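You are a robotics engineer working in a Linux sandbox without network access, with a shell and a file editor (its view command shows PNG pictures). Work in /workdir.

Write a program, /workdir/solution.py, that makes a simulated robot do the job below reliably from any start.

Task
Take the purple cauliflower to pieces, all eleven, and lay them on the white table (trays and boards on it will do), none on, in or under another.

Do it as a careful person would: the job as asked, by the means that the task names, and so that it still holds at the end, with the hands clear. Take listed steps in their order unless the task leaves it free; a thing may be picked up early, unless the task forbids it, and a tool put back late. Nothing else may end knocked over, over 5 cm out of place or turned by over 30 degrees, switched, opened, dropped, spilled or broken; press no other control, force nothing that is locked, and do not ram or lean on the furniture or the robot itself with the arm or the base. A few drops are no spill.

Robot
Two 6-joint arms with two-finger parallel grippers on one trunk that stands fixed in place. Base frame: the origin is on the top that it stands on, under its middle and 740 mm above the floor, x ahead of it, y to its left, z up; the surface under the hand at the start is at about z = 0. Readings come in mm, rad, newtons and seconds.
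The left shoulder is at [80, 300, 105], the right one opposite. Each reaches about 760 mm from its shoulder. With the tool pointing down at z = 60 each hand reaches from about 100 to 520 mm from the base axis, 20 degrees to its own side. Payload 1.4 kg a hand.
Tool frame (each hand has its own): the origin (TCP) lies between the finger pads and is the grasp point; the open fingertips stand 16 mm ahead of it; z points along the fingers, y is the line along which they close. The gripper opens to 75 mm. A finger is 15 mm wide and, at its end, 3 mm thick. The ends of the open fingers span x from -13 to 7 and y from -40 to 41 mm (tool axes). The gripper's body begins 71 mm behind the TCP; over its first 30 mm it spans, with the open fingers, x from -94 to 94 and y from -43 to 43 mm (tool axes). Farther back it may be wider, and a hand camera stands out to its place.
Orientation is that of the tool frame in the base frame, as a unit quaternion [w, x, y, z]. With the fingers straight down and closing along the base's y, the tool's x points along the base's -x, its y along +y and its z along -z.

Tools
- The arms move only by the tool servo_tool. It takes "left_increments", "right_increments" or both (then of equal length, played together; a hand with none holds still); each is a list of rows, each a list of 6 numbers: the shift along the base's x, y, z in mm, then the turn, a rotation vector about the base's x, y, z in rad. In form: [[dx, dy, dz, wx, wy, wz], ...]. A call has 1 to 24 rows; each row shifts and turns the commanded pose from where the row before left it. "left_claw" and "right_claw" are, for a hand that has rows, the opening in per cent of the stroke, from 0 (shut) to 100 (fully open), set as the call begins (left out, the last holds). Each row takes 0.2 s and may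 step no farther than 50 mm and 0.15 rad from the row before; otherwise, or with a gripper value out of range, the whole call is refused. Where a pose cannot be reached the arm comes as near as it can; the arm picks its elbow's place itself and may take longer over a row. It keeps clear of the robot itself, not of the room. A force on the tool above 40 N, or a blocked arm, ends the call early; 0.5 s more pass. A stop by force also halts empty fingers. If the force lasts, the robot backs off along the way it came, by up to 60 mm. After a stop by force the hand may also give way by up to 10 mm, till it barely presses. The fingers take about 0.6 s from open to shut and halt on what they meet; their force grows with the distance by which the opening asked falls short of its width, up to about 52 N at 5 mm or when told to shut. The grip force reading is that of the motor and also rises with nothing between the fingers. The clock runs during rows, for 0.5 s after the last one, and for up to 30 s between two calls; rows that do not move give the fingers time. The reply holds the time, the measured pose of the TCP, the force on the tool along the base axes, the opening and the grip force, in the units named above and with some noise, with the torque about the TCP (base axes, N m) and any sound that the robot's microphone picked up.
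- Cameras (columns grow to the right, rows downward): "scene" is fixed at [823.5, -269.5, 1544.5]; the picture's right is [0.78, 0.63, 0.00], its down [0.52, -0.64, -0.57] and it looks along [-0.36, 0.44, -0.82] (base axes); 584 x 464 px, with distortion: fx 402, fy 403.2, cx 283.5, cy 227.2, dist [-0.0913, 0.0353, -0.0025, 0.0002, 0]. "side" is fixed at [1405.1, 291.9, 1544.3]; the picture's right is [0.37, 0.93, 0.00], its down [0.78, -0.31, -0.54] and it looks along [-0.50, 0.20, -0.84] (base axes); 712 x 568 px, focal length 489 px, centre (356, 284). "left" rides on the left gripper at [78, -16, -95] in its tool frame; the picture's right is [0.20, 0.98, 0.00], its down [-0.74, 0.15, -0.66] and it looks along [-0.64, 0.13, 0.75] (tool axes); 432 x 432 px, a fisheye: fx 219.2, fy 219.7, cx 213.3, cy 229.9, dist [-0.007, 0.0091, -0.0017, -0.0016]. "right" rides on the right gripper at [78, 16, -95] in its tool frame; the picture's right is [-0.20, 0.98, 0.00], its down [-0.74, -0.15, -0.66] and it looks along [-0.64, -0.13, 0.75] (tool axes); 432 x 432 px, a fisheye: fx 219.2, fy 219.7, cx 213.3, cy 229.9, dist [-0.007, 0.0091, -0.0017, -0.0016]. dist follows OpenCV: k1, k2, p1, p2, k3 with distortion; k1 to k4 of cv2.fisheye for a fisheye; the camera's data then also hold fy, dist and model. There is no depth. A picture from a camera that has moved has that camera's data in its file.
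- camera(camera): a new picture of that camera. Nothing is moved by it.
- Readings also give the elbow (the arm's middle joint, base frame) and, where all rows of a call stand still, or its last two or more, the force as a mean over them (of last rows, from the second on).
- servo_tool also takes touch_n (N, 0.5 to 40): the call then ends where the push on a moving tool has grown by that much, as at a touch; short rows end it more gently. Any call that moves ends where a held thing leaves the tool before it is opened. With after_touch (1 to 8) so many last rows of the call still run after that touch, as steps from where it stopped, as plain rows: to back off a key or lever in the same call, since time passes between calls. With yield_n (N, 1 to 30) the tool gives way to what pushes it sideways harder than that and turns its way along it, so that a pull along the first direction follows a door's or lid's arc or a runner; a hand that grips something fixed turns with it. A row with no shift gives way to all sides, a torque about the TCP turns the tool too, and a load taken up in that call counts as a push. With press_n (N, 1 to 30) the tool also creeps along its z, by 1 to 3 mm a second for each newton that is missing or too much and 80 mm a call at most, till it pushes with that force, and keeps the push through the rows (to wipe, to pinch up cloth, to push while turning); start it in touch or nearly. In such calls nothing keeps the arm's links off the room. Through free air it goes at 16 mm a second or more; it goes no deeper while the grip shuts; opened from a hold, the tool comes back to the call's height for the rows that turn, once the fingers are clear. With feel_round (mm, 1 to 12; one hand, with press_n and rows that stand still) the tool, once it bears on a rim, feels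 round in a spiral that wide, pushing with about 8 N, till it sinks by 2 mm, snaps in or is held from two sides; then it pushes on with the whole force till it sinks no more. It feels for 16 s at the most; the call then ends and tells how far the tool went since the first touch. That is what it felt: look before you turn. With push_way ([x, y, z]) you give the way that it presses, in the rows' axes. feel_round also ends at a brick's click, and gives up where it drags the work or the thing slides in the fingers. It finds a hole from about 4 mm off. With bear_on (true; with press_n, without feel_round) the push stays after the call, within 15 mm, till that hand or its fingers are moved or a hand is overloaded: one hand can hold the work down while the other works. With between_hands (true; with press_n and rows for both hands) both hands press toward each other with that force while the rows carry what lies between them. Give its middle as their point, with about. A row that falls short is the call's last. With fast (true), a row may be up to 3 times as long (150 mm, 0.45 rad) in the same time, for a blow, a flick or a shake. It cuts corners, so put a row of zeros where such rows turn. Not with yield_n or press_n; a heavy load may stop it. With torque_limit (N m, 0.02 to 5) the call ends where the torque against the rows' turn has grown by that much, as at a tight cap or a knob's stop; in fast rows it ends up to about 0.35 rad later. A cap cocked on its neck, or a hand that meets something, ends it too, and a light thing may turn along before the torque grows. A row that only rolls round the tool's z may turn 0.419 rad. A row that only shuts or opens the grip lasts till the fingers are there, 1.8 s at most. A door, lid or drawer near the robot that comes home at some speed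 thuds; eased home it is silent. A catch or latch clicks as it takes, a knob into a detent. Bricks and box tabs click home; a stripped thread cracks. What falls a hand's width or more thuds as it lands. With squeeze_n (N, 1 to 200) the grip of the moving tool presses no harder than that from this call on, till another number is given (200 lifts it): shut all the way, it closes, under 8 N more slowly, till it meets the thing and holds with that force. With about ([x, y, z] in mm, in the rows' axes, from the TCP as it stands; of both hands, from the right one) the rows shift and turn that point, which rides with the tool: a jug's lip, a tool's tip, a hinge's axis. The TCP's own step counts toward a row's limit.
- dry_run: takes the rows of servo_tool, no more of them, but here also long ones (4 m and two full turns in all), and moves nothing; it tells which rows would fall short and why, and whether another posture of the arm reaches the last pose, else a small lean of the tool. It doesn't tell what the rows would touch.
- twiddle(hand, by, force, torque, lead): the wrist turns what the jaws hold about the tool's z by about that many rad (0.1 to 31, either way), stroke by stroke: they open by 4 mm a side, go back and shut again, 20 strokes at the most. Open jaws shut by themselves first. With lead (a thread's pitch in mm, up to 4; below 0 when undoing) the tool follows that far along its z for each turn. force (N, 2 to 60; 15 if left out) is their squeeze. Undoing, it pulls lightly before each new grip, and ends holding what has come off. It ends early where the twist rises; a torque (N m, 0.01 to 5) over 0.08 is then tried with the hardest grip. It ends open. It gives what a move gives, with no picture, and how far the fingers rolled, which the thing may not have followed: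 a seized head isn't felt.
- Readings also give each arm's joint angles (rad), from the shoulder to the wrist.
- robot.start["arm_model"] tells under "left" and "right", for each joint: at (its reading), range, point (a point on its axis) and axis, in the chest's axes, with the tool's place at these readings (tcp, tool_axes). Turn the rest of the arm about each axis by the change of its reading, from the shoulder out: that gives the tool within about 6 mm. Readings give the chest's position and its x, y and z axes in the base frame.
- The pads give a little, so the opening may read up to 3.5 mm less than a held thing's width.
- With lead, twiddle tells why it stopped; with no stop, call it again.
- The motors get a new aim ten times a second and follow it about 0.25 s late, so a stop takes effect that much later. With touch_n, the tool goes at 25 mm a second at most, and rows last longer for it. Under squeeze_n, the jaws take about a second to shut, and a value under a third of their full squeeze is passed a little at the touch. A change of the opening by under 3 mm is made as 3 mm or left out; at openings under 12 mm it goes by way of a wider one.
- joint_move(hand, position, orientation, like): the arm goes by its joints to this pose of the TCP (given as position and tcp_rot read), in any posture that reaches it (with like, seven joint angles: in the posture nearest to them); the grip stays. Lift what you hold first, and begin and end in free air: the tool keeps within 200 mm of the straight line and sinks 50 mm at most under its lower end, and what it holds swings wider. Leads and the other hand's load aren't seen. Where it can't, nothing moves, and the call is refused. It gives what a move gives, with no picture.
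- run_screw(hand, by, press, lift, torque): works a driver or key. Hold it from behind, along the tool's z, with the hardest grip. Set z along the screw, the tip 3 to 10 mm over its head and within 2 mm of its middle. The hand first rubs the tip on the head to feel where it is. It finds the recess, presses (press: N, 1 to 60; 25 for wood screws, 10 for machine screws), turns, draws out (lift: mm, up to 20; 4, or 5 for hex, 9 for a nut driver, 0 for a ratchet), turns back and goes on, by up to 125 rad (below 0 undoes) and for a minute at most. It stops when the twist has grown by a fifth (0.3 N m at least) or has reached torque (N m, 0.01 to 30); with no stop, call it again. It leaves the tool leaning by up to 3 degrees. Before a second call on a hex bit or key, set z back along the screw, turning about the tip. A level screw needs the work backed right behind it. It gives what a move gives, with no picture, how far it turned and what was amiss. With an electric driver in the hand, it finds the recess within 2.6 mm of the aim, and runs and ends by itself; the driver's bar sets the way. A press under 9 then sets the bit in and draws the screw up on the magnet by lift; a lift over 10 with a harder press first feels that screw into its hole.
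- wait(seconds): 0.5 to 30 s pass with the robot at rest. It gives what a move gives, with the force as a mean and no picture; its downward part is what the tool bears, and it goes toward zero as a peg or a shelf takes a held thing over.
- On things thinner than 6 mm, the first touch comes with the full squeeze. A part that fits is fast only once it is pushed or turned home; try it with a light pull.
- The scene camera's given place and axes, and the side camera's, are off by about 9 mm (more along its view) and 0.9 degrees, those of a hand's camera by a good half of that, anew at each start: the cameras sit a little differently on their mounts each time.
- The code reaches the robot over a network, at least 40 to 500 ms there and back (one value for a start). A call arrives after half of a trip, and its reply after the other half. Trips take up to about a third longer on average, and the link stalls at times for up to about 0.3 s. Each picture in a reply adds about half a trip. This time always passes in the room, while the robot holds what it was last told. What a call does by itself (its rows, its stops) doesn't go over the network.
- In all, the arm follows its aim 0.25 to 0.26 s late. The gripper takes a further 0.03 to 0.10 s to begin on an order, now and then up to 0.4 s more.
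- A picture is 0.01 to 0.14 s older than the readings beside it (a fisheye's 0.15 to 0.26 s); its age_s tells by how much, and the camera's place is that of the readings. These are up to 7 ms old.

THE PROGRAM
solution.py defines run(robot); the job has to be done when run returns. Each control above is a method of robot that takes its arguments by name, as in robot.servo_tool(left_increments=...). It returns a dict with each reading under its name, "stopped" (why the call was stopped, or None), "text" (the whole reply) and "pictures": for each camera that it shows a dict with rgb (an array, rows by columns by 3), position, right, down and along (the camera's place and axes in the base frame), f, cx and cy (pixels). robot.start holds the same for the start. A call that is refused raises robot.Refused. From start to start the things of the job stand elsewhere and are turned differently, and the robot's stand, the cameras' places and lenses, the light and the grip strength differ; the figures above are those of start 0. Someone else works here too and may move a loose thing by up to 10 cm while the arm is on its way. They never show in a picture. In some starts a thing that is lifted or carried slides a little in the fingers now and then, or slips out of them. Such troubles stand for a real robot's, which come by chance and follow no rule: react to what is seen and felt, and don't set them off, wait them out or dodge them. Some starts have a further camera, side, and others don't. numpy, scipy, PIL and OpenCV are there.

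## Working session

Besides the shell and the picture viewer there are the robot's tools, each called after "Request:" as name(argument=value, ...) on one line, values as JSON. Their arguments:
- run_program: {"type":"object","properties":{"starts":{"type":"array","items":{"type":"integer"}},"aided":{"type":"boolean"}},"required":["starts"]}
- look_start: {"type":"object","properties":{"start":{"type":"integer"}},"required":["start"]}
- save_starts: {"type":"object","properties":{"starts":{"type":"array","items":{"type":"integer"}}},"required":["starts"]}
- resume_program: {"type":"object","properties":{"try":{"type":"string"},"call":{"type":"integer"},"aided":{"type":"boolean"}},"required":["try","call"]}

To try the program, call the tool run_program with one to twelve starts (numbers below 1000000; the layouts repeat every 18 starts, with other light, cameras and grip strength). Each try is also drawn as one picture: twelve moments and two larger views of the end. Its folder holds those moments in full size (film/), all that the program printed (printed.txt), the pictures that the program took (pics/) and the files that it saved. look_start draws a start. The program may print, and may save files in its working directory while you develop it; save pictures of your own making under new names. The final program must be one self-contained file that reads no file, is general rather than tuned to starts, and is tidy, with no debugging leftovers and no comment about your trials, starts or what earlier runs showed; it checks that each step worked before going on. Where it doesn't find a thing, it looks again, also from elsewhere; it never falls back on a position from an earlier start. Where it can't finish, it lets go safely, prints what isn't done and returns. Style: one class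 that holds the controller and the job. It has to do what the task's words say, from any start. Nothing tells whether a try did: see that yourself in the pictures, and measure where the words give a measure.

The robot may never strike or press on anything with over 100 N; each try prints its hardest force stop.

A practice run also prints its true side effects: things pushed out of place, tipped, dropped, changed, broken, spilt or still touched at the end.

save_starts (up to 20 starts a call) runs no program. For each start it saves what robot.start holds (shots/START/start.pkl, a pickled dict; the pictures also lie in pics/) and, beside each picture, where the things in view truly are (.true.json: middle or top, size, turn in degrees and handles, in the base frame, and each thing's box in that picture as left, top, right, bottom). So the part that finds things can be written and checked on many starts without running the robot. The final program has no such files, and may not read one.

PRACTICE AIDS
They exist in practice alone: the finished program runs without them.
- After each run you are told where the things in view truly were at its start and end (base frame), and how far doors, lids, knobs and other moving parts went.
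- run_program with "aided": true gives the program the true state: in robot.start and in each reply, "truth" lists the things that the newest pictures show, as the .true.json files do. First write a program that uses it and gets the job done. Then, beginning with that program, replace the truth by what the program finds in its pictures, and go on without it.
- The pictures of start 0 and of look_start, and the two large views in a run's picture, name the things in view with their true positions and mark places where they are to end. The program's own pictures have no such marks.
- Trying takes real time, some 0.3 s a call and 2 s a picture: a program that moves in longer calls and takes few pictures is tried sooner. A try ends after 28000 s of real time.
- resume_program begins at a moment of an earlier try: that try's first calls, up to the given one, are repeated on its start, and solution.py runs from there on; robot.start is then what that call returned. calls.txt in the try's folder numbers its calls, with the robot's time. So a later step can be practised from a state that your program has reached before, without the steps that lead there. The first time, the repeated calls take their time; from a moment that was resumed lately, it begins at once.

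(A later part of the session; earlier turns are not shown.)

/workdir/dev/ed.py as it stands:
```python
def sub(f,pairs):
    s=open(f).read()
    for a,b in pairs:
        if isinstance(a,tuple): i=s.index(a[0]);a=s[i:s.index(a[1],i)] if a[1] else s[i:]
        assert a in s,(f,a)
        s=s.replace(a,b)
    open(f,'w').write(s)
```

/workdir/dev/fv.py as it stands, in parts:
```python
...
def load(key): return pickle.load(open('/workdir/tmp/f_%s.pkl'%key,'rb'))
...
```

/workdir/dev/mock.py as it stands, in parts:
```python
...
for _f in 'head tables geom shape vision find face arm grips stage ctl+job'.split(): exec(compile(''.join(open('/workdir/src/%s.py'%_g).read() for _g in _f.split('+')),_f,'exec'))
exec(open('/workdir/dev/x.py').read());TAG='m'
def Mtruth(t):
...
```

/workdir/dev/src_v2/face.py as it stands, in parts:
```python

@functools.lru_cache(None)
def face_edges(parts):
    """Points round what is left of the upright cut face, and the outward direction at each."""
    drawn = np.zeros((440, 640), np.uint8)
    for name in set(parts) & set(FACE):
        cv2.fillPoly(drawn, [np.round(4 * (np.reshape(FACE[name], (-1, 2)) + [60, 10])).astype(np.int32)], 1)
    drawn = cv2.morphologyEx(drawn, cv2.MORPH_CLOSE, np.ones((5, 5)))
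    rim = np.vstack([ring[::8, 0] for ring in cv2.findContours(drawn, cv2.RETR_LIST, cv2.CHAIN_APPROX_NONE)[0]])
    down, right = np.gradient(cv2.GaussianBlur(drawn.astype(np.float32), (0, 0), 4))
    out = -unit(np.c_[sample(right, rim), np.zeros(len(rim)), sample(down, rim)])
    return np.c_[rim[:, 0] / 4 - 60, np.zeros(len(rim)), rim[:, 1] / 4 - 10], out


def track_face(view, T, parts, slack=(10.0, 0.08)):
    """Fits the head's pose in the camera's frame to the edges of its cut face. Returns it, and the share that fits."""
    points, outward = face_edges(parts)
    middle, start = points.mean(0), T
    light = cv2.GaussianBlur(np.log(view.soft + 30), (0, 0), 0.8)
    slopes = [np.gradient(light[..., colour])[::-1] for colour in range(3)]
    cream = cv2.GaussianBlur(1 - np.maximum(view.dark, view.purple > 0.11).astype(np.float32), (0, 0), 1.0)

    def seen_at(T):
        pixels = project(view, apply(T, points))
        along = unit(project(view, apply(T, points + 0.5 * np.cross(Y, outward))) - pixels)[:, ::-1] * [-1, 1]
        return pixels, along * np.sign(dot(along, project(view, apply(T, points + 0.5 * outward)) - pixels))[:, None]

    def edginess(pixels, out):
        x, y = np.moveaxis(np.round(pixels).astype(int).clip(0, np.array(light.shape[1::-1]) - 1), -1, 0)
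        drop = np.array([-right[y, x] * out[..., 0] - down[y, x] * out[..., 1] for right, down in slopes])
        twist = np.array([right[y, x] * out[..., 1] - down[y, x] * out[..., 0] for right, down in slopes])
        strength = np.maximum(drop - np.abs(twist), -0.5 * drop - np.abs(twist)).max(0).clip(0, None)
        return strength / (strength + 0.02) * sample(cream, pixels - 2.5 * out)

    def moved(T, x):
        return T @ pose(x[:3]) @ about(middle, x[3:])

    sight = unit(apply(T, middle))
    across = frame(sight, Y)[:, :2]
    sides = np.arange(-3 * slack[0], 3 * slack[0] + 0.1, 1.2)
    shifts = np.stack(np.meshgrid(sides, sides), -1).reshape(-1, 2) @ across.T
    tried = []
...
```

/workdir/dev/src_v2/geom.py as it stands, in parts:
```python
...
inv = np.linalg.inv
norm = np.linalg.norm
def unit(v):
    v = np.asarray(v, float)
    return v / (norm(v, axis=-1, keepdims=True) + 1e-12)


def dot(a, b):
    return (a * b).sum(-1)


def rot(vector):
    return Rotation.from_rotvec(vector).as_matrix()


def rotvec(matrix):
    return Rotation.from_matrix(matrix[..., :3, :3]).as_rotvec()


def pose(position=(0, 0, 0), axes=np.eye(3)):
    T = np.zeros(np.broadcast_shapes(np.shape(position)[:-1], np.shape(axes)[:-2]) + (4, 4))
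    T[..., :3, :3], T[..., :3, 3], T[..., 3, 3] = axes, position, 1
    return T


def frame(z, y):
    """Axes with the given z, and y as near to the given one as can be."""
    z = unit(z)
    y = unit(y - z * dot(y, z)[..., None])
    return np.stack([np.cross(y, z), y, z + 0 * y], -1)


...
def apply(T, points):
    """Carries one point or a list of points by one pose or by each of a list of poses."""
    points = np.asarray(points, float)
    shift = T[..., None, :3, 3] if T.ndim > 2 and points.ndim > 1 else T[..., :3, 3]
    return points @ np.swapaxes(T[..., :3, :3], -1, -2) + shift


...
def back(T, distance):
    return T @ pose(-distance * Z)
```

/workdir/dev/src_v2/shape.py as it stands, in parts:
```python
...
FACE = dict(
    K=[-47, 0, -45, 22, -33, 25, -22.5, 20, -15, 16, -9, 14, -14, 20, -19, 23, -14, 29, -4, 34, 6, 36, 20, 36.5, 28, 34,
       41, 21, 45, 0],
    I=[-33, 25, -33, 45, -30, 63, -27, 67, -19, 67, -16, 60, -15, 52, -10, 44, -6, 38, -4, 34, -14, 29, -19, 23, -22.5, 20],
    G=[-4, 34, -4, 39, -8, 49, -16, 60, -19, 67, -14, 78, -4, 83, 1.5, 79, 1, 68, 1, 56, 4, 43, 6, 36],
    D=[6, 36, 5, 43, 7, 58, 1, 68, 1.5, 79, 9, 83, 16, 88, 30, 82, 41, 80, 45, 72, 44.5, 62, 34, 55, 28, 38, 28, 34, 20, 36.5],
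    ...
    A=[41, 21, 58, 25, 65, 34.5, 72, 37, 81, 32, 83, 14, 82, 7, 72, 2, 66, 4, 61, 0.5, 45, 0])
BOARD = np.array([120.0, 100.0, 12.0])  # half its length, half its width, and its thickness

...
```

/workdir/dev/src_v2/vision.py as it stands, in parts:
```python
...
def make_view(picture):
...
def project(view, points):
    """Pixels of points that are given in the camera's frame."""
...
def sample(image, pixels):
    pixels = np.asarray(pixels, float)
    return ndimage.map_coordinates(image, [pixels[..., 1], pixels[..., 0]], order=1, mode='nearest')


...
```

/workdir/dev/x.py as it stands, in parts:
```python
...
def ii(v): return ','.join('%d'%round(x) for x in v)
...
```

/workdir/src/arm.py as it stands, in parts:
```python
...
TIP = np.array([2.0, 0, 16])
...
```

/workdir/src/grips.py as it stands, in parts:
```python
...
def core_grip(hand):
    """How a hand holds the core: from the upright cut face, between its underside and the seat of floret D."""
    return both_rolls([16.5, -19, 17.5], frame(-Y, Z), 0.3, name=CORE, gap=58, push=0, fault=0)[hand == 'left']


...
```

View /workdir/tmp/v.png

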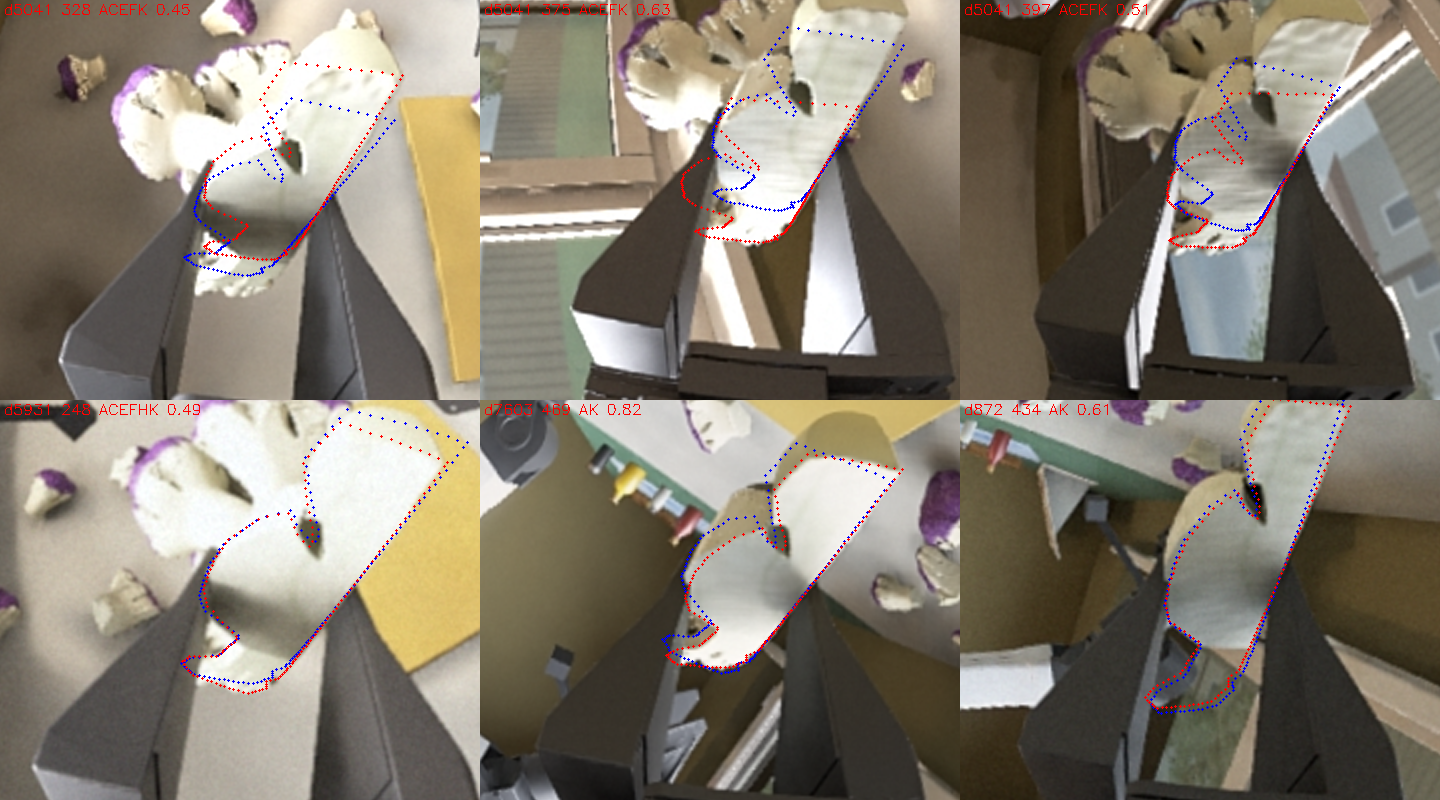

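```bash
cd /workdir; cp src/face.py dev/face_old.py; cat > dev/e42.py <<'E'
import sys;sys.path.insert(0,'/workdir/dev')
from ed import sub
sub('/workdir/src/shape.py',[
(("    K=[-47, 0,","    G=[-4, 34"),'''    K=[-47, 0, -45, 22, -33, 25, -22, 24, -14, 29, -4, 34, 6, 36, 20, 36.5, 28, 34, 41, 21, 45, 0],
    I=[-33, 25, -33, 45, -30, 63, -27, 67, -19, 67, -16, 60, -15, 52, -10, 44, -6, 38, -4, 34, -14, 29, -22, 24],
'''),
("BOARD = np","HOLE = [-22, 20, -19, 22.5, -14, 20, -8.5, 13, -15, 15.5]  # a dark pit in that face\nBOARD = np")])
open('/workdir/src/face.py','w').write('''

@functools.lru_cache(None)
def face_edges(parts):
    """Points round what is left of the upright cut face and round its hole, the outward direction and a weight for each."""
    drawn = np.zeros((440, 640), np.uint8)
    for corners, value in [(FACE[name], 1) for name in set(parts) & set(FACE)] + [(HOLE, 0)]:
        drawn = cv2.morphologyEx(drawn, cv2.MORPH_CLOSE, np.ones((5, 5)))
        cv2.fillPoly(drawn, [np.round(4 * (np.reshape(corners, (-1, 2)) + [60, 10])).astype(np.int32)], value)
    rim = np.vstack([ring[::8 if len(ring) > 200 else 5, 0] for ring in cv2.findContours(drawn, cv2.RETR_LIST, cv2.CHAIN_APPROX_NONE)[0]])
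    down, right = np.gradient(cv2.GaussianBlur(drawn.astype(np.float32), (0, 0), 3))
    out = -unit(np.c_[sample(right, rim), np.zeros(len(rim)), sample(down, rim)])
    points = np.c_[rim[:, 0] / 4 - 60, np.zeros(len(rim)), rim[:, 1] / 4 - 10]
    return points, out, np.where(norm(points - [-15, 0, 17], axis=1) < 8.5, 1.5, 1)


def track_face(view, T, parts, slack=(10.0, 0.08)):
    """Fits the head's pose in the camera's frame to the edges of its cut face. Returns it, and the share that fits."""
    points, outward, worth = face_edges(parts)
    pit = np.array([[-18.5, 0, 19.7], [-16, 0, 18.7], [-13.5, 0, 17], [-21, 0, 14], [-15, 0, 11], [-5, 0, 11], [-7, 0, 18], [-10, 0, 23]])
    middle, start = points.mean(0), T
    light = cv2.GaussianBlur(np.log(view.soft + 30), (0, 0), 0.8)
    slopes = [np.gradient(light[..., colour])[::-1] for colour in range(3)]
    cream = cv2.GaussianBlur(1 - np.maximum(view.dark, view.purple > 0.11).astype(np.float32), (0, 0), 1.0)

    def rounded(pixels):
        return tuple(np.moveaxis(np.round(pixels).astype(int).clip(0, np.array(light.shape[1::-1]) - 1), -1, 0)[::-1])

    def seen_at(T):
        pixels = project(view, apply(T, points))
        along = unit(project(view, apply(T, points + 0.5 * np.cross(Y, outward))) - pixels)[..., ::-1] * [-1, 1]
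        return pixels, along * np.sign(dot(along, project(view, apply(T, points + 0.5 * outward)) - pixels))[..., None]

    def edginess(pixels, out):
        at = rounded(pixels)
        drop = np.array([-right[at] * out[..., 0] - down[at] * out[..., 1] for right, down in slopes])
        twist = np.array([right[at] * out[..., 1] - down[at] * out[..., 0] for right, down in slopes])
        strength = np.maximum(drop - np.abs(twist), -0.5 * drop - np.abs(twist)).max(0).clip(0, None)
        return strength / (strength + 0.02) * cream[rounded(pixels - 2.5 * out)]

    def pit_depth(T):
        level = light[..., 1][rounded(project(view, apply(T, pit)))]
        return np.clip((np.sort(level[..., 3:])[..., 1] - level[..., :3].mean(-1) - 0.5 * np.ptp(level[..., 3:], axis=-1)) / 0.3, 0, 1)

    def merit(T):
        off = inv(start) @ T
        far = (norm(apply(off, middle) - middle, axis=-1) / slack[0]) ** 2 + (norm(rotvec(off), axis=-1) / slack[1]) ** 2
        return edginess(*seen_at(T)) @ worth / worth.sum() + 0.15 * pit_depth(T) - 0.003 * far

    def moved(T, x):
        return T @ pose(x[..., :3]) @ pose(pit[1]) @ pose(axes=rot(x[..., 3:])) @ pose(-pit[1])

    def refined(T):
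        for reach in (5, 3, 2):
            pixels, out = seen_at(T)
            steps = np.arange(-reach, reach + 0.1, 0.5)
            profile = edginess(pixels[:, None] + out[:, None] * steps[:, None], out[:, None])
            share = np.clip(profile - 0.8 * profile.max(1, keepdims=True), 0, None) * (np.abs(steps - steps[profile.argmax(1), None]) < 2)
            found, weight = pixels + out * (share @ steps / (share.sum(1) + 1e-9))[:, None], profile.max(1) * worth

            def misses(x):
                miss = dot(project(view, apply(moved(T, x), points)) - found, out)
                off = inv(start) @ moved(T, x)
                return np.r_[weight * miss / np.sqrt(1 + np.abs(miss)), (apply(off, middle) - middle) / slack[0], rotvec(off) / slack[1]]

            T = moved(T, least_squares(misses, np.zeros(6), x_scale=np.repeat([1, 0.02], 3), max_nfev=8).x)
        return T

    sight = unit(apply(start, pit[1]))
    sides = np.arange(-3 * slack[0] - 6, 3 * slack[0] + 6, 1.0)
    shifted_poses = pose(np.stack(np.meshgrid(sides, sides), -1).reshape(-1, 2) @ frame(sight, Y)[:, :2].T) @ start
    promise = merit(shifted_poses) + 0.3 * pit_depth(shifted_poses)
    random, fits = np.random.default_rng(0), []
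    for _ in range(3):
        tried = shifted_poses[promise.argmax(), None]
        promise[norm(shifted_poses[:, :3, 3] - tried[0, :3, 3], axis=1) < 7] = -9
        for spread in (1.3, 0.8, 0.5, 0.3, 0.15):
            x = random.normal(size=(700, 7)) * np.r_[np.full(3, 0.4 + spread / 2), np.full(3, spread * slack[1]), spread * slack[0]]
            parents = np.resize(tried, (700, 4, 4))
            tried = np.vstack([tried, pose(x[:, 6:] * unit(apply(parents, pit[1]))) @ moved(parents, x[:, :6])])
            tried = tried[np.argsort(-merit(tried))[:int(20 * spread)]]
        fits.append(refined(tried[0]))
    T = max(fits, key=merit)
    covered = sample(view.dark, seen_at(T)[0]).mean()
    return T, float(edginess(*seen_at(T)).mean() / max(0.6, 1 - covered) + 0.1 * (pit_depth(T) - 0.7))
''')
E
python dev/e42.py; cat > dev/t31.py <<'E'
exec(open('dev/mock.py').read().split("if __name__")[0])
import glob
out=[]
for f in sorted(glob.glob('tmp/b133/f_*.pkl'))[int(sys.argv[1])::2]:
    R=pickle.load(open(f,'rb'));key=f.split('f_')[1][:-4]
    if not os.path.getmtime(f)>0 or key not in 'd9241 d872 d7714 d7603 d5801 d3930 d5041 d5931'.split(): continue
    line=[]
    for r in R:
        if r['k'].get('face') and r['a']==((5,.12),):
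            view=make_view(r['pic']);h=r['h'];P=core_grip(h).pose;t=time.time()
            T,sc=track_face(view,inv(r['cam'])@r['tool']@inv(back(P,3.5)),r['parts'],(5,.16))
            off=inv(P)@inv(r['cam']@T)@r['tool'];line.append('%d[%.2f %s %s]'%(r['n'],sc,ii(apply(off,TIP)-TIP),ii(np.degrees(rotvec(off)))))
            out.append({**r,'old':r['new'],'new':r['cam']@T,'score':sc})
    print(key,' '.join(line),'%.1fs'%(time.time()-t));os.makedirs('tmp/nf',exist_ok=True);pickle.dump(out,open('tmp/nf/f_%s.pkl'%key,'wb'));out=[]
E
python dev/t31.py 0 > tmp/o0 & python dev/t31.py 1 > tmp/o1; wait; cat tmp/o0 tmp/o1
```

```text
d3930 128[0.67 -2,-3,-4 0,-1,1] 131[0.73 -2,-3,-4 0,-1,1] 168[0.75 -3,-2,-4 -1,-1,-1] 199[0.64 -1,1,-7 -9,-1,-9] 208[0.73 -1,1,-6 -9,-1,-9] 245[0.69 -1,2,-5 -10,0,-9] 277[0.48 -1,3,-4 -15,1,-5] 308[0.53 0,2,-6 -14,3,-5] 346[0.52 -1,7,-1 -23,11,0] 383[0.66 1,3,-9 -27,14,-2] 396[0.52 0,5,-6 -29,12,-1] 433[0.80 1,4,-8 -26,15,-3] 0.9s
d5041 110[0.72 0,-3,-5 -1,1,1] 113[0.66 -4,-2,0 0,0,1] 153[0.58 -4,-1,-1 -2,0,1] 190[0.63 -4,0,-3 -6,-6,-5] 223[0.81 -4,0,-4 -7,-9,-6] 257[0.72 -3,1,-4 -7,-10,-6] 292[0.53 -1,1,-6 -10,-4,-2] 328[0.49 0,2,-4 -15,3,0] 339[0.72 0,1,-4 -12,3,-1] 375[0.74 0,1,-5 -12,4,0] 386[0.62 0,1,-6 -13,4,-1] 397[0.68 -1,1,-5 -14,4,1] 408[0.67 -1,1,-6 -15,3,0] 438[0.79 -1,2,-5 -15,3,0] 473[0.49 -1,5,-5 -24,3,0] 0.8s
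d5801 126[0.58 -2,-2,-3 1,1,0] 129[0.61 -1,-2,-4 1,1,0] 168[0.77 -2,-2,-5 -1,-1,-1] 205[0.79 -1,0,-6 -6,-2,-8] 242[0.81 -2,1,-5 -7,-3,-7] 276[0.51 -1,1,-5 -7,0,-6] 311[0.56 0,2,-5 -9,3,-4] 0.7s
d5931 101[0.60 -3,-2,-4 0,-1,1] 104[0.66 -1,-2,-6 0,0,1] 141[0.62 -3,-2,-5 1,-1,-1] 177[0.64 -1,0,-6 -5,-2,-6] 213[0.78 -1,0,-7 -6,-2,-6] 248[0.51 0,0,-7 -5,0,-6] 258[0.53 1,0,-7 -5,1,-6] 293[0.54 1,0,-7 -8,3,-5] 0.7s
d7714 131[0.36 -7,2,-2 18,2,19] 134[0.56 -1,-2,-5 -1,0,1] 170[0.61 -2,-1,-4 0,0,-1] 201[0.68 -1,-2,-7 0,2,-4] 210[0.74 -3,-1,-5 -4,0,-1] 244[0.61 -1,0,-6 -3,4,-3] 276[0.49 0,0,-5 -6,6,-2] 311[0.50 0,1,-5 -7,7,-2] 323[0.84 0,-1,-5 -6,7,-3] 359[0.77 -1,0,-5 -8,6,-3] 396[0.52 -7,5,1 -16,1,3] 431[0.69 -2,1,-5 -11,5,-3] 454[0.76 -1,1,-5 -11,5,-4] 0.7s
d872 109[0.63 -1,-2,-4 0,0,0] 112[0.56 -2,-2,-3 0,0,0] 149[0.64 -2,-2,-4 1,1,-2] 185[0.81 -3,-1,-4 -3,-3,-3] 215[0.57 -1,-1,-5 -1,2,-6] 252[0.73 -1,0,-4 -5,6,-2] 284[0.49 0,1,-5 -10,10,1] 319[0.52 0,0,-4 -10,11,1] 358[0.57 -1,5,-2 -21,18,4] 395[0.80 0,4,-6 -23,19,1] 434[0.69 0,4,-7 -23,17,0] 444[0.64 -2,1,-11 -20,12,2] 453[0.61 -2,1,-10 -20,12,1] 462[0.66 -1,1,-10 -19,14,0] 471[0.71 -1,3,-8 -22,15,0] 0.7s
d7603 128[0.65 -3,-2,-3 0,0,1] 131[0.71 -2,-2,-4 0,0,1] 166[0.62 -3,-1,-5 0,-2,-2] 201[0.76 -4,0,-5 -5,-4,-2] 236[0.77 -3,-1,-6 -5,-4,-3] 273[0.57 -1,0,-6 -4,1,-3] 309[0.57 -2,0,-6 -5,3,-3] 344[0.80 -3,0,-6 -9,-2,-2] 370[0.71 -1,0,-7 -8,0,-3] 406[0.62 -2,0,-8 -1,1,-6] 443[0.58 -3,0,-7 -11,-3,-3] 469[0.85 -4,1,-7 -12,-3,-3] 0.9s
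d9241 81[0.63 -3,-2,-2 -1,1,0] 84[0.66 -3,-2,-2 -1,2,0] 119[0.74 -4,-1,-2 -2,-1,0] 158[0.65 -1,1,-3 -8,-2,-7] 188[0.72 -2,1,-3 -8,-3,-7] 217[0.64 -3,1,-4 -10,-3,-3] 264[0.54 -2,-1,-2 -6,0,2] 267[0.56 -3,-1,-2 -5,0,2] 307[0.81 -3,-2,-3 -4,-1,2] 341[0.69 -2,-1,-3 -6,-1,2] 377[0.64 -2,-2,-4 -6,-2,3] 414[0.53 -2,-1,-4 -4,-1,1] 448[0.67 -2,-1,-3 -6,-1,2] 481[0.67 -3,-1,-5 -9,-2,3] 512[0.67 -5,1,-4 -10,-5,2] 548[0.56 -4,1,-3 -10,-4,1] 584[0.60 -5,1,-3 -12,-4,1] 0.8s
```

```bash
cd /workdir && ls && ls dev src 2>/dev/null; wc -l dev/src/* src/* 2>/dev/null; cat dev/b.sh dev/final.sh dev/lg.sh
```

```text
dev
pics
runs
shots
solution.py
src
start0
tmp
dev:
an1.py
an2.py
an3.py
an4.py
an5.py
an6.py
b.sh
base.py
build.sh
c0.pkl
c0D.pkl
c0_B.pkl
c0_B1.pkl
c0_Din.pkl
c0_Dpop.pkl
c0_G1.pkl
c0_hold.pkl
c0_hold2.pkl
c0_holdG.pkl
c0_loneA.pkl
c0_near.pkl
c0_nearH.pkl
c0_noD.pkl
c0_noDB.pkl
c0_offB.pkl
c0_offC.pkl
c0_offE.pkl
c0_offG.pkl
c0_preA.pkl
c0_preE.pkl
c0_preF.pkl
c0_preJ.pkl
c0_zH.pkl
c0_zI.pkl
c0_zJ.pkl
cal.py
cells.pkl
dome.pkl
e1.py
e10.py
e11.py
e12.py
e13.py
e14.py
e15.py
e16.py
e17.py
e18.py
e19.py
e2.py
e20.py
e21.py
e22.py
e23.py
e24.py
e25.py
e26.py
e27.py
e28.py
e29.py
e3.py
e30.py
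e31.py
e4.py
e40.py
e41.py
e42.py
e5.py
e6.py
e7.py
e8.py
e9.py
ed.py
f1.py
f10.py
f11.py
f12.py
f13.py
f14.py
f15.py
f2.py
f3.py
f4.py
f5.py
f6.py
f7.py
f8.py
f9.py
face363.pkl
face434.pkl
face_old.py
fake.py
final.sh
fv.py
geo.py
grips_search.py
hull.pkl
hull.py
kin.py
lastpics.sh
lg.sh
lib.py
lib2.py
load.py
mktab.py
mktab2.py
mock.py
model.py
mont.py
off.py
pr.sh
rect.pkl
s12_J.pkl
s2_A.pkl
s2_A2.pkl
s2_B.pkl
s2_DE.pkl
s2_Drim.pkl
s2_hold.pkl
s2_noB.pkl
s2_over.pkl
s2_over2.pkl
s2_pop.pkl
s2_pry.pkl
s_B.pkl
s_B2.pkl
s_B8.pkl
s_D.pkl
s_hold.pkl
s_hold7.pkl
src_v1
src_v2
st
st1.py
st2.py
st3.py
st4.py
stereo.pkl
t1.py
t10.py
t11.py
t12.py
t13.py
t2.py
t20.py
t21.py
t22.py
t23.py
t24.py
t25.py
t26.py
t27.py
t28.py
t29.py
t3.py
t30.py
t31.py
t4.py
t5.py
t6.py
t7.py
t8.py
t9.py
tab.pkl
top.py
views4.pkl
views_all.pkl
vis.py
w184.pkl
w435.pkl
ws.py
x.py
x_old.py

src:
arm.py
ctl.py
face.py
find.py
geom.py
grips.py
head.py
job.py
run.py
shape.py
stage.py
tables.py
vision.py
  137 src/arm.py
  333 src/ctl.py
   85 src/face.py
  129 src/find.py
   74 src/geom.py
   75 src/grips.py
   13 src/head.py
  493 src/job.py
    4 src/run.py
   95 src/shape.py
   47 src/stage.py
   99 src/tables.py
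  183 src/vision.py
 1767 total
#!/bin/bash
cd /workdir/src; cat head.py tables.py geom.py shape.py vision.py find.py face.py arm.py grips.py stage.py ctl.py job.py > ../solution.py; cd ../dev; cat x.py "$@" >> ../solution.py
#!/bin/bash
cd /workdir/src; cat head.py tables.py geom.py shape.py vision.py find.py face.py arm.py grips.py stage.py ctl.py job.py run.py > ../solution.py
#!/bin/bash
# lg.sh run "starts" [all]
for s in $2; do echo "== $s $(head -1 runs/$1_start$s/printed.txt)"; grep -v '^$' runs/$1_start$s/printed.txt | sed 's/took [^|]*| //; s/ | /|/g; s/Trouble: the/T:/; s/ t[0-9]* / /; s/STOP row . (\(.\)[a-z]* hand): held thing left tool/LEFT\1/g; s/STOP row . (\(.\)[a-z]* hand): arm was blocked/BLOCKED\1/g; s/ 0,0,0 0° BAD/!/g; s/pull True /+/; s/pull False F0 /-/; s/see \([lr]\) /\1/g' | if [ -z "$3" ]; then grep -E 'T:|Trouble|BLOCKED|LEFT|thud|CENSUS|BACK|TURN|CRASH|END|Not done|Error'; else cat; fi | cut -c1-${W:-260}; done
```

```bash
cd /workdir/src && cat head.py geom.py shape.py vision.py && cut -c1-200 tables.py | head -40
```

```text
"""Takes the purple cauliflower to pieces and lays them apart on the table."""
import functools
import itertools
from types import SimpleNamespace

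import cv2
import numpy as np
from scipy import ndimage
from scipy.optimize import least_squares
from scipy.spatial import ConvexHull, cKDTree
from scipy.spatial.distance import cdist
from scipy.spatial.transform import Rotation



# ---------------------------------------------------------------- geometry

X, Y, Z = np.eye(3)
inv = np.linalg.inv
norm = np.linalg.norm


def unit(v):
    v = np.asarray(v, float)
    return v / (norm(v, axis=-1, keepdims=True) + 1e-12)


def dot(a, b):
    return (a * b).sum(-1)


def rot(vector):
    return Rotation.from_rotvec(vector).as_matrix()


def rotvec(matrix):
    return Rotation.from_matrix(matrix[..., :3, :3]).as_rotvec()


def pose(position=(0, 0, 0), axes=np.eye(3)):
    T = np.zeros(np.broadcast_shapes(np.shape(position)[:-1], np.shape(axes)[:-2]) + (4, 4))
    T[..., :3, :3], T[..., :3, 3], T[..., 3, 3] = axes, position, 1
    return T


def frame(z, y):
    """Axes with the given z, and y as near to the given one as can be."""
    z = unit(z)
    y = unit(y - z * dot(y, z)[..., None])
    return np.stack([np.cross(y, z), y, z + 0 * y], -1)


def square(axes):
    u, _, v = np.linalg.svd(np.asarray(axes, float))
    return u @ v


def apply(T, points):
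    """Carries one point or a list of points by one pose or by each of a list of poses."""
    points = np.asarray(points, float)
    shift = T[..., None, :3, 3] if T.ndim > 2 and points.ndim > 1 else T[..., :3, 3]
    return points @ np.swapaxes(T[..., :3, :3], -1, -2) + shift


def about(point, turn):
    """The motion that turns round a point by a rotation vector."""
    R = rot(turn)
    return pose(point - R @ point, R)


def shifted(T, A, B):
    """A pose shifted and turned on the spot by as much as it takes from A to B."""
    return pose(T[:3, 3] + B[:3, 3] - A[:3, 3], square(B[:3, :3] @ A[:3, :3].T @ T[:3, :3]))


def between(A, B, share):
    turn = rotvec(B[:3, :3] @ A[:3, :3].T)
    return pose(A[:3, 3] + share * (B[:3, 3] - A[:3, 3]), rot(share * turn) @ A[:3, :3])


def apart(A, B):
    """Distance and angle between two poses."""
    return norm(A[:3, 3] - B[:3, 3]), norm(rotvec(B[:3, :3] @ A[:3, :3].T))


def back(T, distance):
    return T @ pose(-distance * Z)


# ---------------------------------------------------------------- the cauliflower's shape
# Its frame: x from the stem to the tip along the edge where the two cut faces meet, z up the upright cut face, and the
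# florets on the side of -y. Each floret is a cone from the heart, cut off at its root.

HEART = np.array([10.0, 0, 0])
ROOT = 35.5
CORNERS = dict(
    tip=(0, 45), AB=(31, 90), BD=(61.3, 90), DG=(95.2, 90), GI=(112.2, 90), Is=(142, 90),
    AC=(30.7, 0), CF=(63.4, 0), FH=(95.2, 0), HJ=(114.5, 0), Js=(142, 0), IJ=(141, 46.6),
    ABC=(37.5, 45), BCE=(55.5, 44.1), BDE=(65.2, 60.6), CEF=(64.9, 28.8), DEG=(85.9, 59.1), EFH=(84.5, 32.5),
    EGH=(95.1, 46.5), GHIJ=(111.6, 45.8))
OUTLINES = dict(
    A='tip AB ABC AC', B='AB BD BDE BCE ABC', C='AC CF CEF BCE ABC', D='BD DG DEG BDE', E='BCE BDE DEG EGH EFH CEF',
    F='CF FH EFH CEF', G='DG GI GHIJ EGH DEG', H='FH HJ GHIJ EGH EFH', I='GI Is IJ GHIJ', J='HJ Js IJ GHIJ')
FLORETS = ''.join(OUTLINES)
CORE, STEM = 'K', 'S'  # the stem is the core's free end
# What each part shows on the upright cut face, as corners x, z.
FACE = dict(
    K=[-47, 0, -45, 22, -33, 25, -22, 24, -14, 29, -4, 34, 6, 36, 20, 36.5, 28, 34, 41, 21, 45, 0],
    I=[-33, 25, -33, 45, -30, 63, -27, 67, -19, 67, -16, 60, -15, 52, -10, 44, -6, 38, -4, 34, -14, 29, -22, 24],
    G=[-4, 34, -4, 39, -8, 49, -16, 60, -19, 67, -14, 78, -4, 83, 1.5, 79, 1, 68, 1, 56, 4, 43, 6, 36],
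    D=[6, 36, 5, 43, 7, 58, 1, 68, 1.5, 79, 9, 83, 16, 88, 30, 82, 41, 80, 45, 72, 44.5, 62, 34, 55, 28, 38, 28, 34, 20, 36.5],
    B=[28, 34, 28, 38, 41, 51, 44.5, 62, 48, 68, 55, 70, 62, 66, 73, 49, 72, 40, 65, 34.5, 54, 34, 46, 29, 41, 21],
    A=[41, 21, 58, 25, 65, 34.5, 72, 37, 81, 32, 83, 14, 82, 7, 72, 2, 66, 4, 61, 0.5, 45, 0])
HOLE = [-22, 20, -19, 22.5, -14, 20, -8.5, 13, -15, 15.5]  # a dark pit in that face
BOARD = np.array([120.0, 100.0, 12.0])  # half its length, half its width, and its thickness


def direction(polar, round_x):
    a, b = np.radians(polar), np.radians(round_x)
    return np.stack([np.cos(a), -np.sin(a) * np.cos(b), np.sin(a) * np.sin(b)], -1)


SPHERE = direction(np.degrees(np.arccos(1 - np.arange(0.5, 150) / 75)), np.arange(0.5, 150) * 137.508)


def corner(name):
    return direction(*CORNERS[name])


def convex(points):
    """A convex body by its outermost points in evenly spread directions."""
    points = points[np.unique((points @ SPHERE.T).argmax(0))]
    return SimpleNamespace(points=points, planes=ConvexHull(points).equations, middle=points.mean(0))


def build_shape():
    radius = np.array([[int(row[i:i + 2]) for i in range(0, len(row), 2)] for row in RADIUS.split()], float)
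    shade = np.array([[-1 if c == '.' else int(c) for c in row] for row in SHADE.split()])
    rows, columns = np.indices((shade.shape[0] + 1, shade.shape[1] + 1))
    radius = ndimage.map_coordinates(radius, [rows / 2, columns / 2], order=3, mode='nearest')
    ways = direction(columns * 1.5, 90 - rows * 1.5)
    nodes = HEART + ways * radius[..., None]
    smooth = ways * ndimage.gaussian_filter(radius, 1.2)[..., None]
    normals = unit(np.cross(np.gradient(smooth, axis=1), np.gradient(smooth, axis=0)))
    normals *= np.sign((normals * ways).sum(-1, keepdims=True))
    index = rows * rows.shape[1] + columns
    quads = np.stack([index[:-1, :-1], index[:-1, 1:], index[1:, 1:], index[1:, :-1]], -1).reshape(-1, 4)
    nodes = nodes.reshape(-1, 3)
    cells, normals = nodes[quads].mean(1), unit(normals.reshape(-1, 3)[quads].mean(1))
    depth, axis, roots = [], {}, {}
    for name, outline in OUTLINES.items():
        ring = np.array([corner(c) for c in outline.split()])
        walls = unit(np.cross(ring, np.roll(ring, 1, 0)))
        depth.append((unit(cells - HEART) @ walls.T * np.sign(walls @ ring.mean(0))).min(1))
        axis[name] = unit(np.average(unit(cells - HEART), 0, (depth[-1] > 0) * norm(cells[:, 1:], axis=1)))
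        roots[name] = HEART + ring * (ROOT / (ring @ axis[name]))[:, None]
    owner = np.array(list(FLORETS))[np.argmax(depth, 0)]
    bodies = {name: convex(np.vstack([cells[(owner == name) & (np.max(depth, 0) > 0)], roots[name]]))
              for name in FLORETS}
    stem = np.vstack([-46 * X + 23 * direction(np.full(5, 90), np.linspace(0, 90, 5)), -46 * X])
    bodies[CORE] = convex(np.vstack([stem, *roots.values()]))
    purple = shade.ravel() >= 0
    return SimpleNamespace(nodes=nodes, quads=quads[purple], cells=cells[purple], normals=normals[purple],
                           shade=0.1 * shade.ravel()[purple], owner=owner[purple], axis=axis, bodies=bodies)


SHAPE = build_shape()


def distance_to(body, points):
    """How far points lie outside a convex body; below 0 inside."""
    return (points @ body.planes[:, :3].T + body.planes[:, 3]).max(-1)


def hidden_by(body, points, eye):
    """Which points have the body between them and the eye."""
    at_point = points @ body.planes[:, :3].T + body.planes[:, 3] + 1.0
    at_eye = body.planes[:, :3] @ eye + body.planes[:, 3] + 1.0
    share = at_point / (at_point - at_eye + 1e-9)
    enter = np.where(at_point > at_eye, share, 0).max(1)
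    leave = np.where(at_point > at_eye, 1, share).min(1)
    return enter < leave


# ---------------------------------------------------------------- pictures

def make_view(picture):
    rgb = np.asarray(picture['rgb']).astype(np.float32)
    soft = cv2.GaussianBlur(rgb, (0, 0), 0.7)
    white = soft[(soft.min(2) > 0.75 * soft.max(2)) & (soft.min(2) > 0.6 * np.percentile(soft, 85))]
    if len(white) > 1000:
        soft *= np.median(white.mean(1, keepdims=True) / white, 0)
    red, green, blue = soft[..., 0], soft[..., 1], soft[..., 2]
    purple = (np.minimum(red, blue) - green) / (np.maximum(red, blue) + 15)
    yellow = ((red + green) / 2 - blue) / (red + 15) * (green > 0.62 * red)
    mask = cv2.morphologyEx((purple > 0.11).astype(np.uint8), cv2.MORPH_OPEN, np.ones((2, 2)))
    return SimpleNamespace(
        grey=rgb.mean(2), soft=soft, purple=purple, yellow=yellow,
        mask=cv2.morphologyEx(mask, cv2.MORPH_CLOSE, np.ones((7, 7))),
        dark=((soft.max(2) < 0.42 * np.percentile(soft, 85)) & (purple < 0.11)).astype(np.float32),
        focal=np.array([picture['f'], picture.get('fy', picture['f'])]), centre=np.array([picture['cx'], picture['cy']]),
        fisheye=picture.get('model') == 'fisheye', dist=np.array(picture.get('dist', np.zeros(5)), float),
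        pose=pose(picture['position'], square(np.column_stack([picture['right'], picture['down'], picture['along']]))))


def project(view, points):
    """Pixels of points that are given in the camera's frame."""
    k = view.dist
    if view.fisheye:
        off = np.hypot(points[..., 0], points[..., 1]) + 1e-9
        angle = np.arctan2(off, points[..., 2])
        a = np.minimum(angle ** 2, 2.0)
        flat = points[..., :2] * (angle * (1 + a * (k[0] + a * (k[1] + a * (k[2] + a * k[3])))) / off)[..., None]
    else:
        x, y = points[..., 0] / points[..., 2], points[..., 1] / points[..., 2]
        r = np.minimum(x * x + y * y, 2.0)
        gain = 1 + r * (k[0] + r * (k[1] + r * k[4]))
        flat = np.stack([x * gain + 2 * k[2] * x * y + k[3] * (r + 2 * x * x),
                         y * gain + 2 * k[3] * x * y + k[2] * (r + 2 * y * y)], -1)
    return flat * view.focal + view.centre


def rays(view, pixels):
    """Directions, in the camera's frame, in which pixels are seen."""
    want = flat = (np.asarray(pixels, float) - view.centre) / view.focal
    for _ in range(8):
        size = norm(flat, axis=-1, keepdims=True) + 1e-9
        way = np.concatenate([flat * np.sin(size) / size, np.cos(size)] if view.fisheye else [flat, size * 0 + 1], -1)
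        flat = flat + want - (project(view, way) - view.centre) / view.focal
    return unit(way)


def sample(image, pixels):
    pixels = np.asarray(pixels, float)
    return ndimage.map_coordinates(image, [pixels[..., 1], pixels[..., 0]], order=1, mode='nearest')


def within(view, pixels, margin=3):
    return ((pixels > margin) & (pixels < np.array(view.grey.shape[::-1]) - 1 - margin)).all(-1)


def contrast(image, mask, scale):
    """The detail of a picture at one scale inside a mask, evened out in strength."""
    def blur(values, sigma):
        return cv2.GaussianBlur(values * mask, (0, 0), sigma) / (cv2.GaussianBlur(mask, (0, 0), sigma) + 1e-4)
    detail = blur(image, 0.3 * scale) - blur(image, 1.2 * scale)
    return detail / (np.sqrt(blur(detail ** 2, 2 * scale)) + 0.03)


def render(view, T, parts):
    """Draws the purple of the parts of a head at T in the camera's frame: its mask, its shade and the cells seen."""
    eye = inv(T)[:3, 3]
    facing = (unit(eye - SHAPE.cells) * SHAPE.normals).sum(1)
    seen = np.flatnonzero(np.isin(SHAPE.owner, list(parts)) & (facing > -0.1))
    for name in parts:
        hidden = hidden_by(SHAPE.bodies[name], SHAPE.cells[seen] + 2 * SHAPE.normals[seen], eye)
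        seen = seen[~hidden | (SHAPE.owner[seen] == name)]
    seen = seen[np.argsort(-norm(SHAPE.cells[seen] - eye, axis=1))]
    corners = np.round(16 * project(view, apply(T, SHAPE.nodes))).astype(np.int32)[SHAPE.quads[seen]]
    shade = np.zeros_like(view.grey)
    for quad, value in zip(corners, 1 + SHAPE.shade[seen]):
        cv2.fillConvexPoly(shade, quad, value, cv2.LINE_4, 4)
    return (shade > 0).astype(np.float32), shade, seen, facing[seen]


def edge_matches(view, image, pixels, out, reach, least):
    """The pixels where an image falls off most steeply along the outward directions, and whether it does so enough."""
    steps = np.arange(-reach - 2, reach + 2.1, 0.5)
    line = pixels[:, None] + out[:, None] * steps[:, None]
    values = sample(cv2.GaussianBlur(image.astype(np.float32), (0, 0), 1.0), line)
    drop = values[:, :-8] - values[:, 8:]
    best = (drop * (1 - 0.25 * np.abs(steps[4:-4]) / reach)).argmax(1)
    near = np.clip(drop - 0.6 * drop[np.arange(len(drop)), best, None], 0, None) * (np.abs(np.arange(drop.shape[1]) - best[:, None]) < 5)
    found = pixels + out * (near @ steps[4:-4] / (near.sum(1) + 1e-9))[:, None]
    return found, (near.max(1, initial=0) > 0.4 * least) & (sample(view.dark, found + 3 * out) < 0.5) & within(view, found)


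def outline_matches(view, T, mask, seen, reach):
    """Points on the drawn purple's outline, its outward direction there, and where the real outline lies, if it does."""
    points = SHAPE.nodes[np.unique(SHAPE.quads[seen])]
    pixels = project(view, apply(T, points))
    soft = cv2.GaussianBlur(cv2.morphologyEx(mask, cv2.MORPH_CLOSE, np.ones((7, 7))), (0, 0), 2.0)
    level = sample(soft, pixels)
    rim = np.flatnonzero((level < 0.68) & within(view, pixels) & (sample(ndimage.maximum_filter(view.dark, 5), pixels) < 0.5))
    rim = rim[np.argsort(level[rim])]
    rim = rim[np.unique(pixels[rim] // 5, axis=0, return_index=True)[1]]
    out = -unit(np.stack([sample(slope, pixels[rim]) for slope in np.gradient(soft)[::-1]], -1))
    return points[rim], out, *edge_matches(view, view.mask, pixels[rim], out, reach, 0.55)


def board_matches(view, B, reach):
    """Likewise for the outline of the board, whose top is at B in the camera's frame."""
    eye, points, outward = inv(B)[:3, 3], [], []
    for way in (X, Y, -X, -Y):
        edge = way * BOARD - Z * BOARD * (eye @ way > np.abs(way) @ BOARD)
        points.append(edge + np.linspace(-0.9, 0.9, 25)[:, None] * np.cross(Z, way) * BOARD)
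        outward.append(np.tile(way, (25, 1)))
    points, outward = np.vstack(points), np.vstack(outward)
    pixels = project(view, apply(B, points))
    out = unit(project(view, apply(B, points + np.cross(Z, outward))) - pixels)[:, ::-1] * [-1, 1]
    found, good = edge_matches(view, view.yellow.clip(0, None), pixels, out, reach, 0.17)
    return points, out, found, good & (sample(view.mask, found + 3 * out) < 0.5) & within(view, pixels)


def patch_matches(real, drawn, pixels, reach):
    """Where the patches of the drawn picture round some pixels lie in the real one, and how alike they are."""
    half = 8 + reach // 3
    pad = half + reach
    real, drawn = np.pad(real, pad), np.pad(drawn, pad)
    found, alike = pixels.copy(), np.zeros(len(pixels))
    for i, (x, y) in enumerate(np.round(pixels).astype(int) + pad):
        score = cv2.matchTemplate(real[y - pad:y + pad + 1, x - pad:x + pad + 1],
                                  drawn[y - half:y + half + 1, x - half:x + half + 1], cv2.TM_CCORR_NORMED)
        _, best, _, (u, v) = cv2.minMaxLoc(score)
        if 0 < u < 2 * reach and 0 < v < 2 * reach:
            low, high = score[[v, v - 1], [u - 1, u]], score[[v, v + 1], [u + 1, u]]
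            found[i] += np.array([u, v]) - reach + 0.5 * (high - low) / (2 * best - low - high + 1e-9)
            alike[i] = best
    return found, alike


def track(view, T, B, parts, slack=(10.0, 0.08), reaches=(27, 12, 5, 3)):
    """Fits the poses of the head (T) and of the board that it lies on (B, or None) in the camera's frame to a picture.

    Returns both, and the share of the head's outline that fits."""
    start, light, real_mask = T, np.log(view.grey + 10), view.mask.astype(np.float32)
    middle = np.mean([SHAPE.bodies[name].middle for name in parts], 0)
    trust = np.r_[np.repeat(1 / np.array(slack), 3), 0.02, 0.02, 2]
    for reach in reaches:
        mask, shade, seen, facing = render(view, T, parts)
        edge, out, found, good = outline_matches(view, T, mask, seen, reach)
        if good.sum() < 8:
            return start, B, 0.0
        cells = SHAPE.cells[seen[facing > 0.3]]
        pixels = project(view, apply(T, cells))
        pick = np.flatnonzero(within(view, pixels) & (sample(ndimage.minimum_filter(mask, 7), pixels) > 0.5))
        pick = pick[np.unique(pixels[pick] // (9 + reach // 3), axis=0, return_index=True)[1]]
        scale = 2.8 + 0.08 * reach
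        real, drawn = contrast(light, real_mask, scale) * real_mask, contrast(shade, mask, scale) * mask
        spots, alike = patch_matches(real, drawn, pixels[pick], reach)
        matches = [(edge, out, found, 0.6 * good)]
        matches += [(cells[pick], np.tile(way, (len(pick), 1)), spots, np.clip(3 * (alike - 0.45), 0, 1)) for way in np.eye(2)]
        rim = board_matches(view, T if B is None else B, reach + 2)
        matches.append((*rim[:3], rim[3] * (B is not None)))
        points, ways, targets, weight = (np.concatenate(column) for column in zip(*matches))
        on_board = np.arange(len(points)) >= len(points) - len(rim[0])
        for width in np.geomspace(reach, 0.7 + reach / 20, 12):
            plane = T if B is None else B
            there, pivot = np.where(on_board[:, None], apply(plane, points), apply(T, points)), apply(T, middle)
            now = project(view, there)
            slopes = 10 * np.stack([((project(view, there + 0.1 * way) - now) * ways).sum(1) for way in (X, Y, Z)], 1)
            miss = ((targets - now) * ways).sum(1)
            off = np.where(on_board | (np.arange(len(points)) < len(edge)), miss, norm(targets - now, axis=1))
            w = weight / (1 + (off / width) ** 2) / max(1, width / 3)
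            turning = np.cross(there - pivot, slopes)
            sliding = np.c_[slopes @ plane[:3, :2], turning @ plane[:3, 2]] * on_board[:, None]
            back = np.r_[apply(start, middle) - pivot, rotvec(start[:3, :3] @ T[:3, :3].T), 0, 0, 0]
            rows = np.vstack([np.c_[slopes, turning, sliding] * w[:, None], np.diag(trust)])
            step = np.linalg.lstsq(rows, np.r_[miss * w, back * trust], rcond=None)[0]
            motion = pose(step[:3]) @ about(pivot, step[3:6])
            T = motion @ T
            if B is not None:
                B = motion @ pose(B[:3, :2] @ step[6:8]) @ about(pivot, step[8] * B[:3, 2]) @ B
    pixel = norm(apply(T, middle)) / view.focal[0]
    return T, B, float(np.mean(good / (1 + (miss[:len(edge)] / max(1.5, 1.2 / pixel)) ** 2)))
# The cauliflower's dome by direction from its heart. Columns run from the tip (0 degrees) to the stem (144 degrees),
# rows from the upright cut face to the one that it lies on.
# Its radius in mm, two digits for every 3 degrees:
RADIUS = """
76717071737374767570687275788082818082807879818281818283828585858282817976737975676561595755535151
76717071747474777672707377798283828283817980838584838486868584838384838280747476716865605755535151
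76717171747475777774727479808283838484827981858686868686868584838585848482757577767269656057535351
76717171757575777775737680818283848484827982858686868686858483838585848482767577777571696560585651
76717173757576777775747781818283848483827981848585868686868482818484848381767677777472706861585651
76717174767676787875747781818283848382817979838485868686868582828484848381767677767372706860545251
76717275767676787875747780818283838383828078818486878786868482848585858281787677757372706860535251
76717276767677787876747679808183838384848278798487878786858283858586858381807677757271696761575651
76717376777677787876757578808183838384858379798286878684838184858585858381807777757471696661605651
76717376777676787877757578808183838385858379787983848382818184848484848280797576767573706562605651
76717376777676787978767577808183838384848279787981828081818386858484848281787575767673696561565551
76717475777676798079777576798184848483828079798083848384848485858585848281787676767573696561595651
76717475777676798079787675778184848381807980828486878786868483838484848280777676747371676461615651
76717475777676787980797674768083838179787983848587888787878683828283838279757574737067666461605651
76727474767676787979787674747780807977788183848687878787878785808081818076737372716865646259575651
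76727474767676787979787673747677787877778182848687878686868684797778787876737272706764636258565551
76737474767676787878777572737577798179777982848586868585858482797879808078747376757165656359575651
76737474767676787878777573747779828382797882858686858484838181818182838380777577777369656462595651
76747474767676777879777574787980838483817880858687868484828183848283838381777576767472666463605651
76757475777677787879777575808081828484848179828586858383818284858483828180787575757472686362615651
76757475777677787878767577818180828384848379808284838182828385858483828180787474757471696562615651
76757476777577787778767578818281818284858480798384838485848384848383828180787475757471686663595651
76757477777475787777757578828381818284848481828585848586858383848382818179777475757471686663605651
76767577777274777777757478828282828283848280838685858585868583848383828078767576767370686664615651
76767577777274777776757478818283848382817979828586868686868583838383828077767576757371686564615651
76767577777374767776747478818283858482807879828486878787868583818383828177757576767472696563605651
76767577767473747675737378808284858582807879828486878787868582818283838278747475767573706663585651
76767576757372727574737377798384858483807979848586868787868683808283838179757475767472686463605551
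76767676747272707473727378798183848383807979848585858586878784808082828079777373727268635960585451
76767676747271697372727378798081828283827978838584848486878581798081817978747272687163595756565351
76767676747270697272727278797978808182827978828183828284868580797980817976747171676761595757565351
"""
# Its shade from dark (0) to light (9), a digit for every 1.5 degrees; a dot where it is not purple:
SHADE = """
............................5....................................6..............................
...............6...........557......77..................667..7424678656544476...................
```

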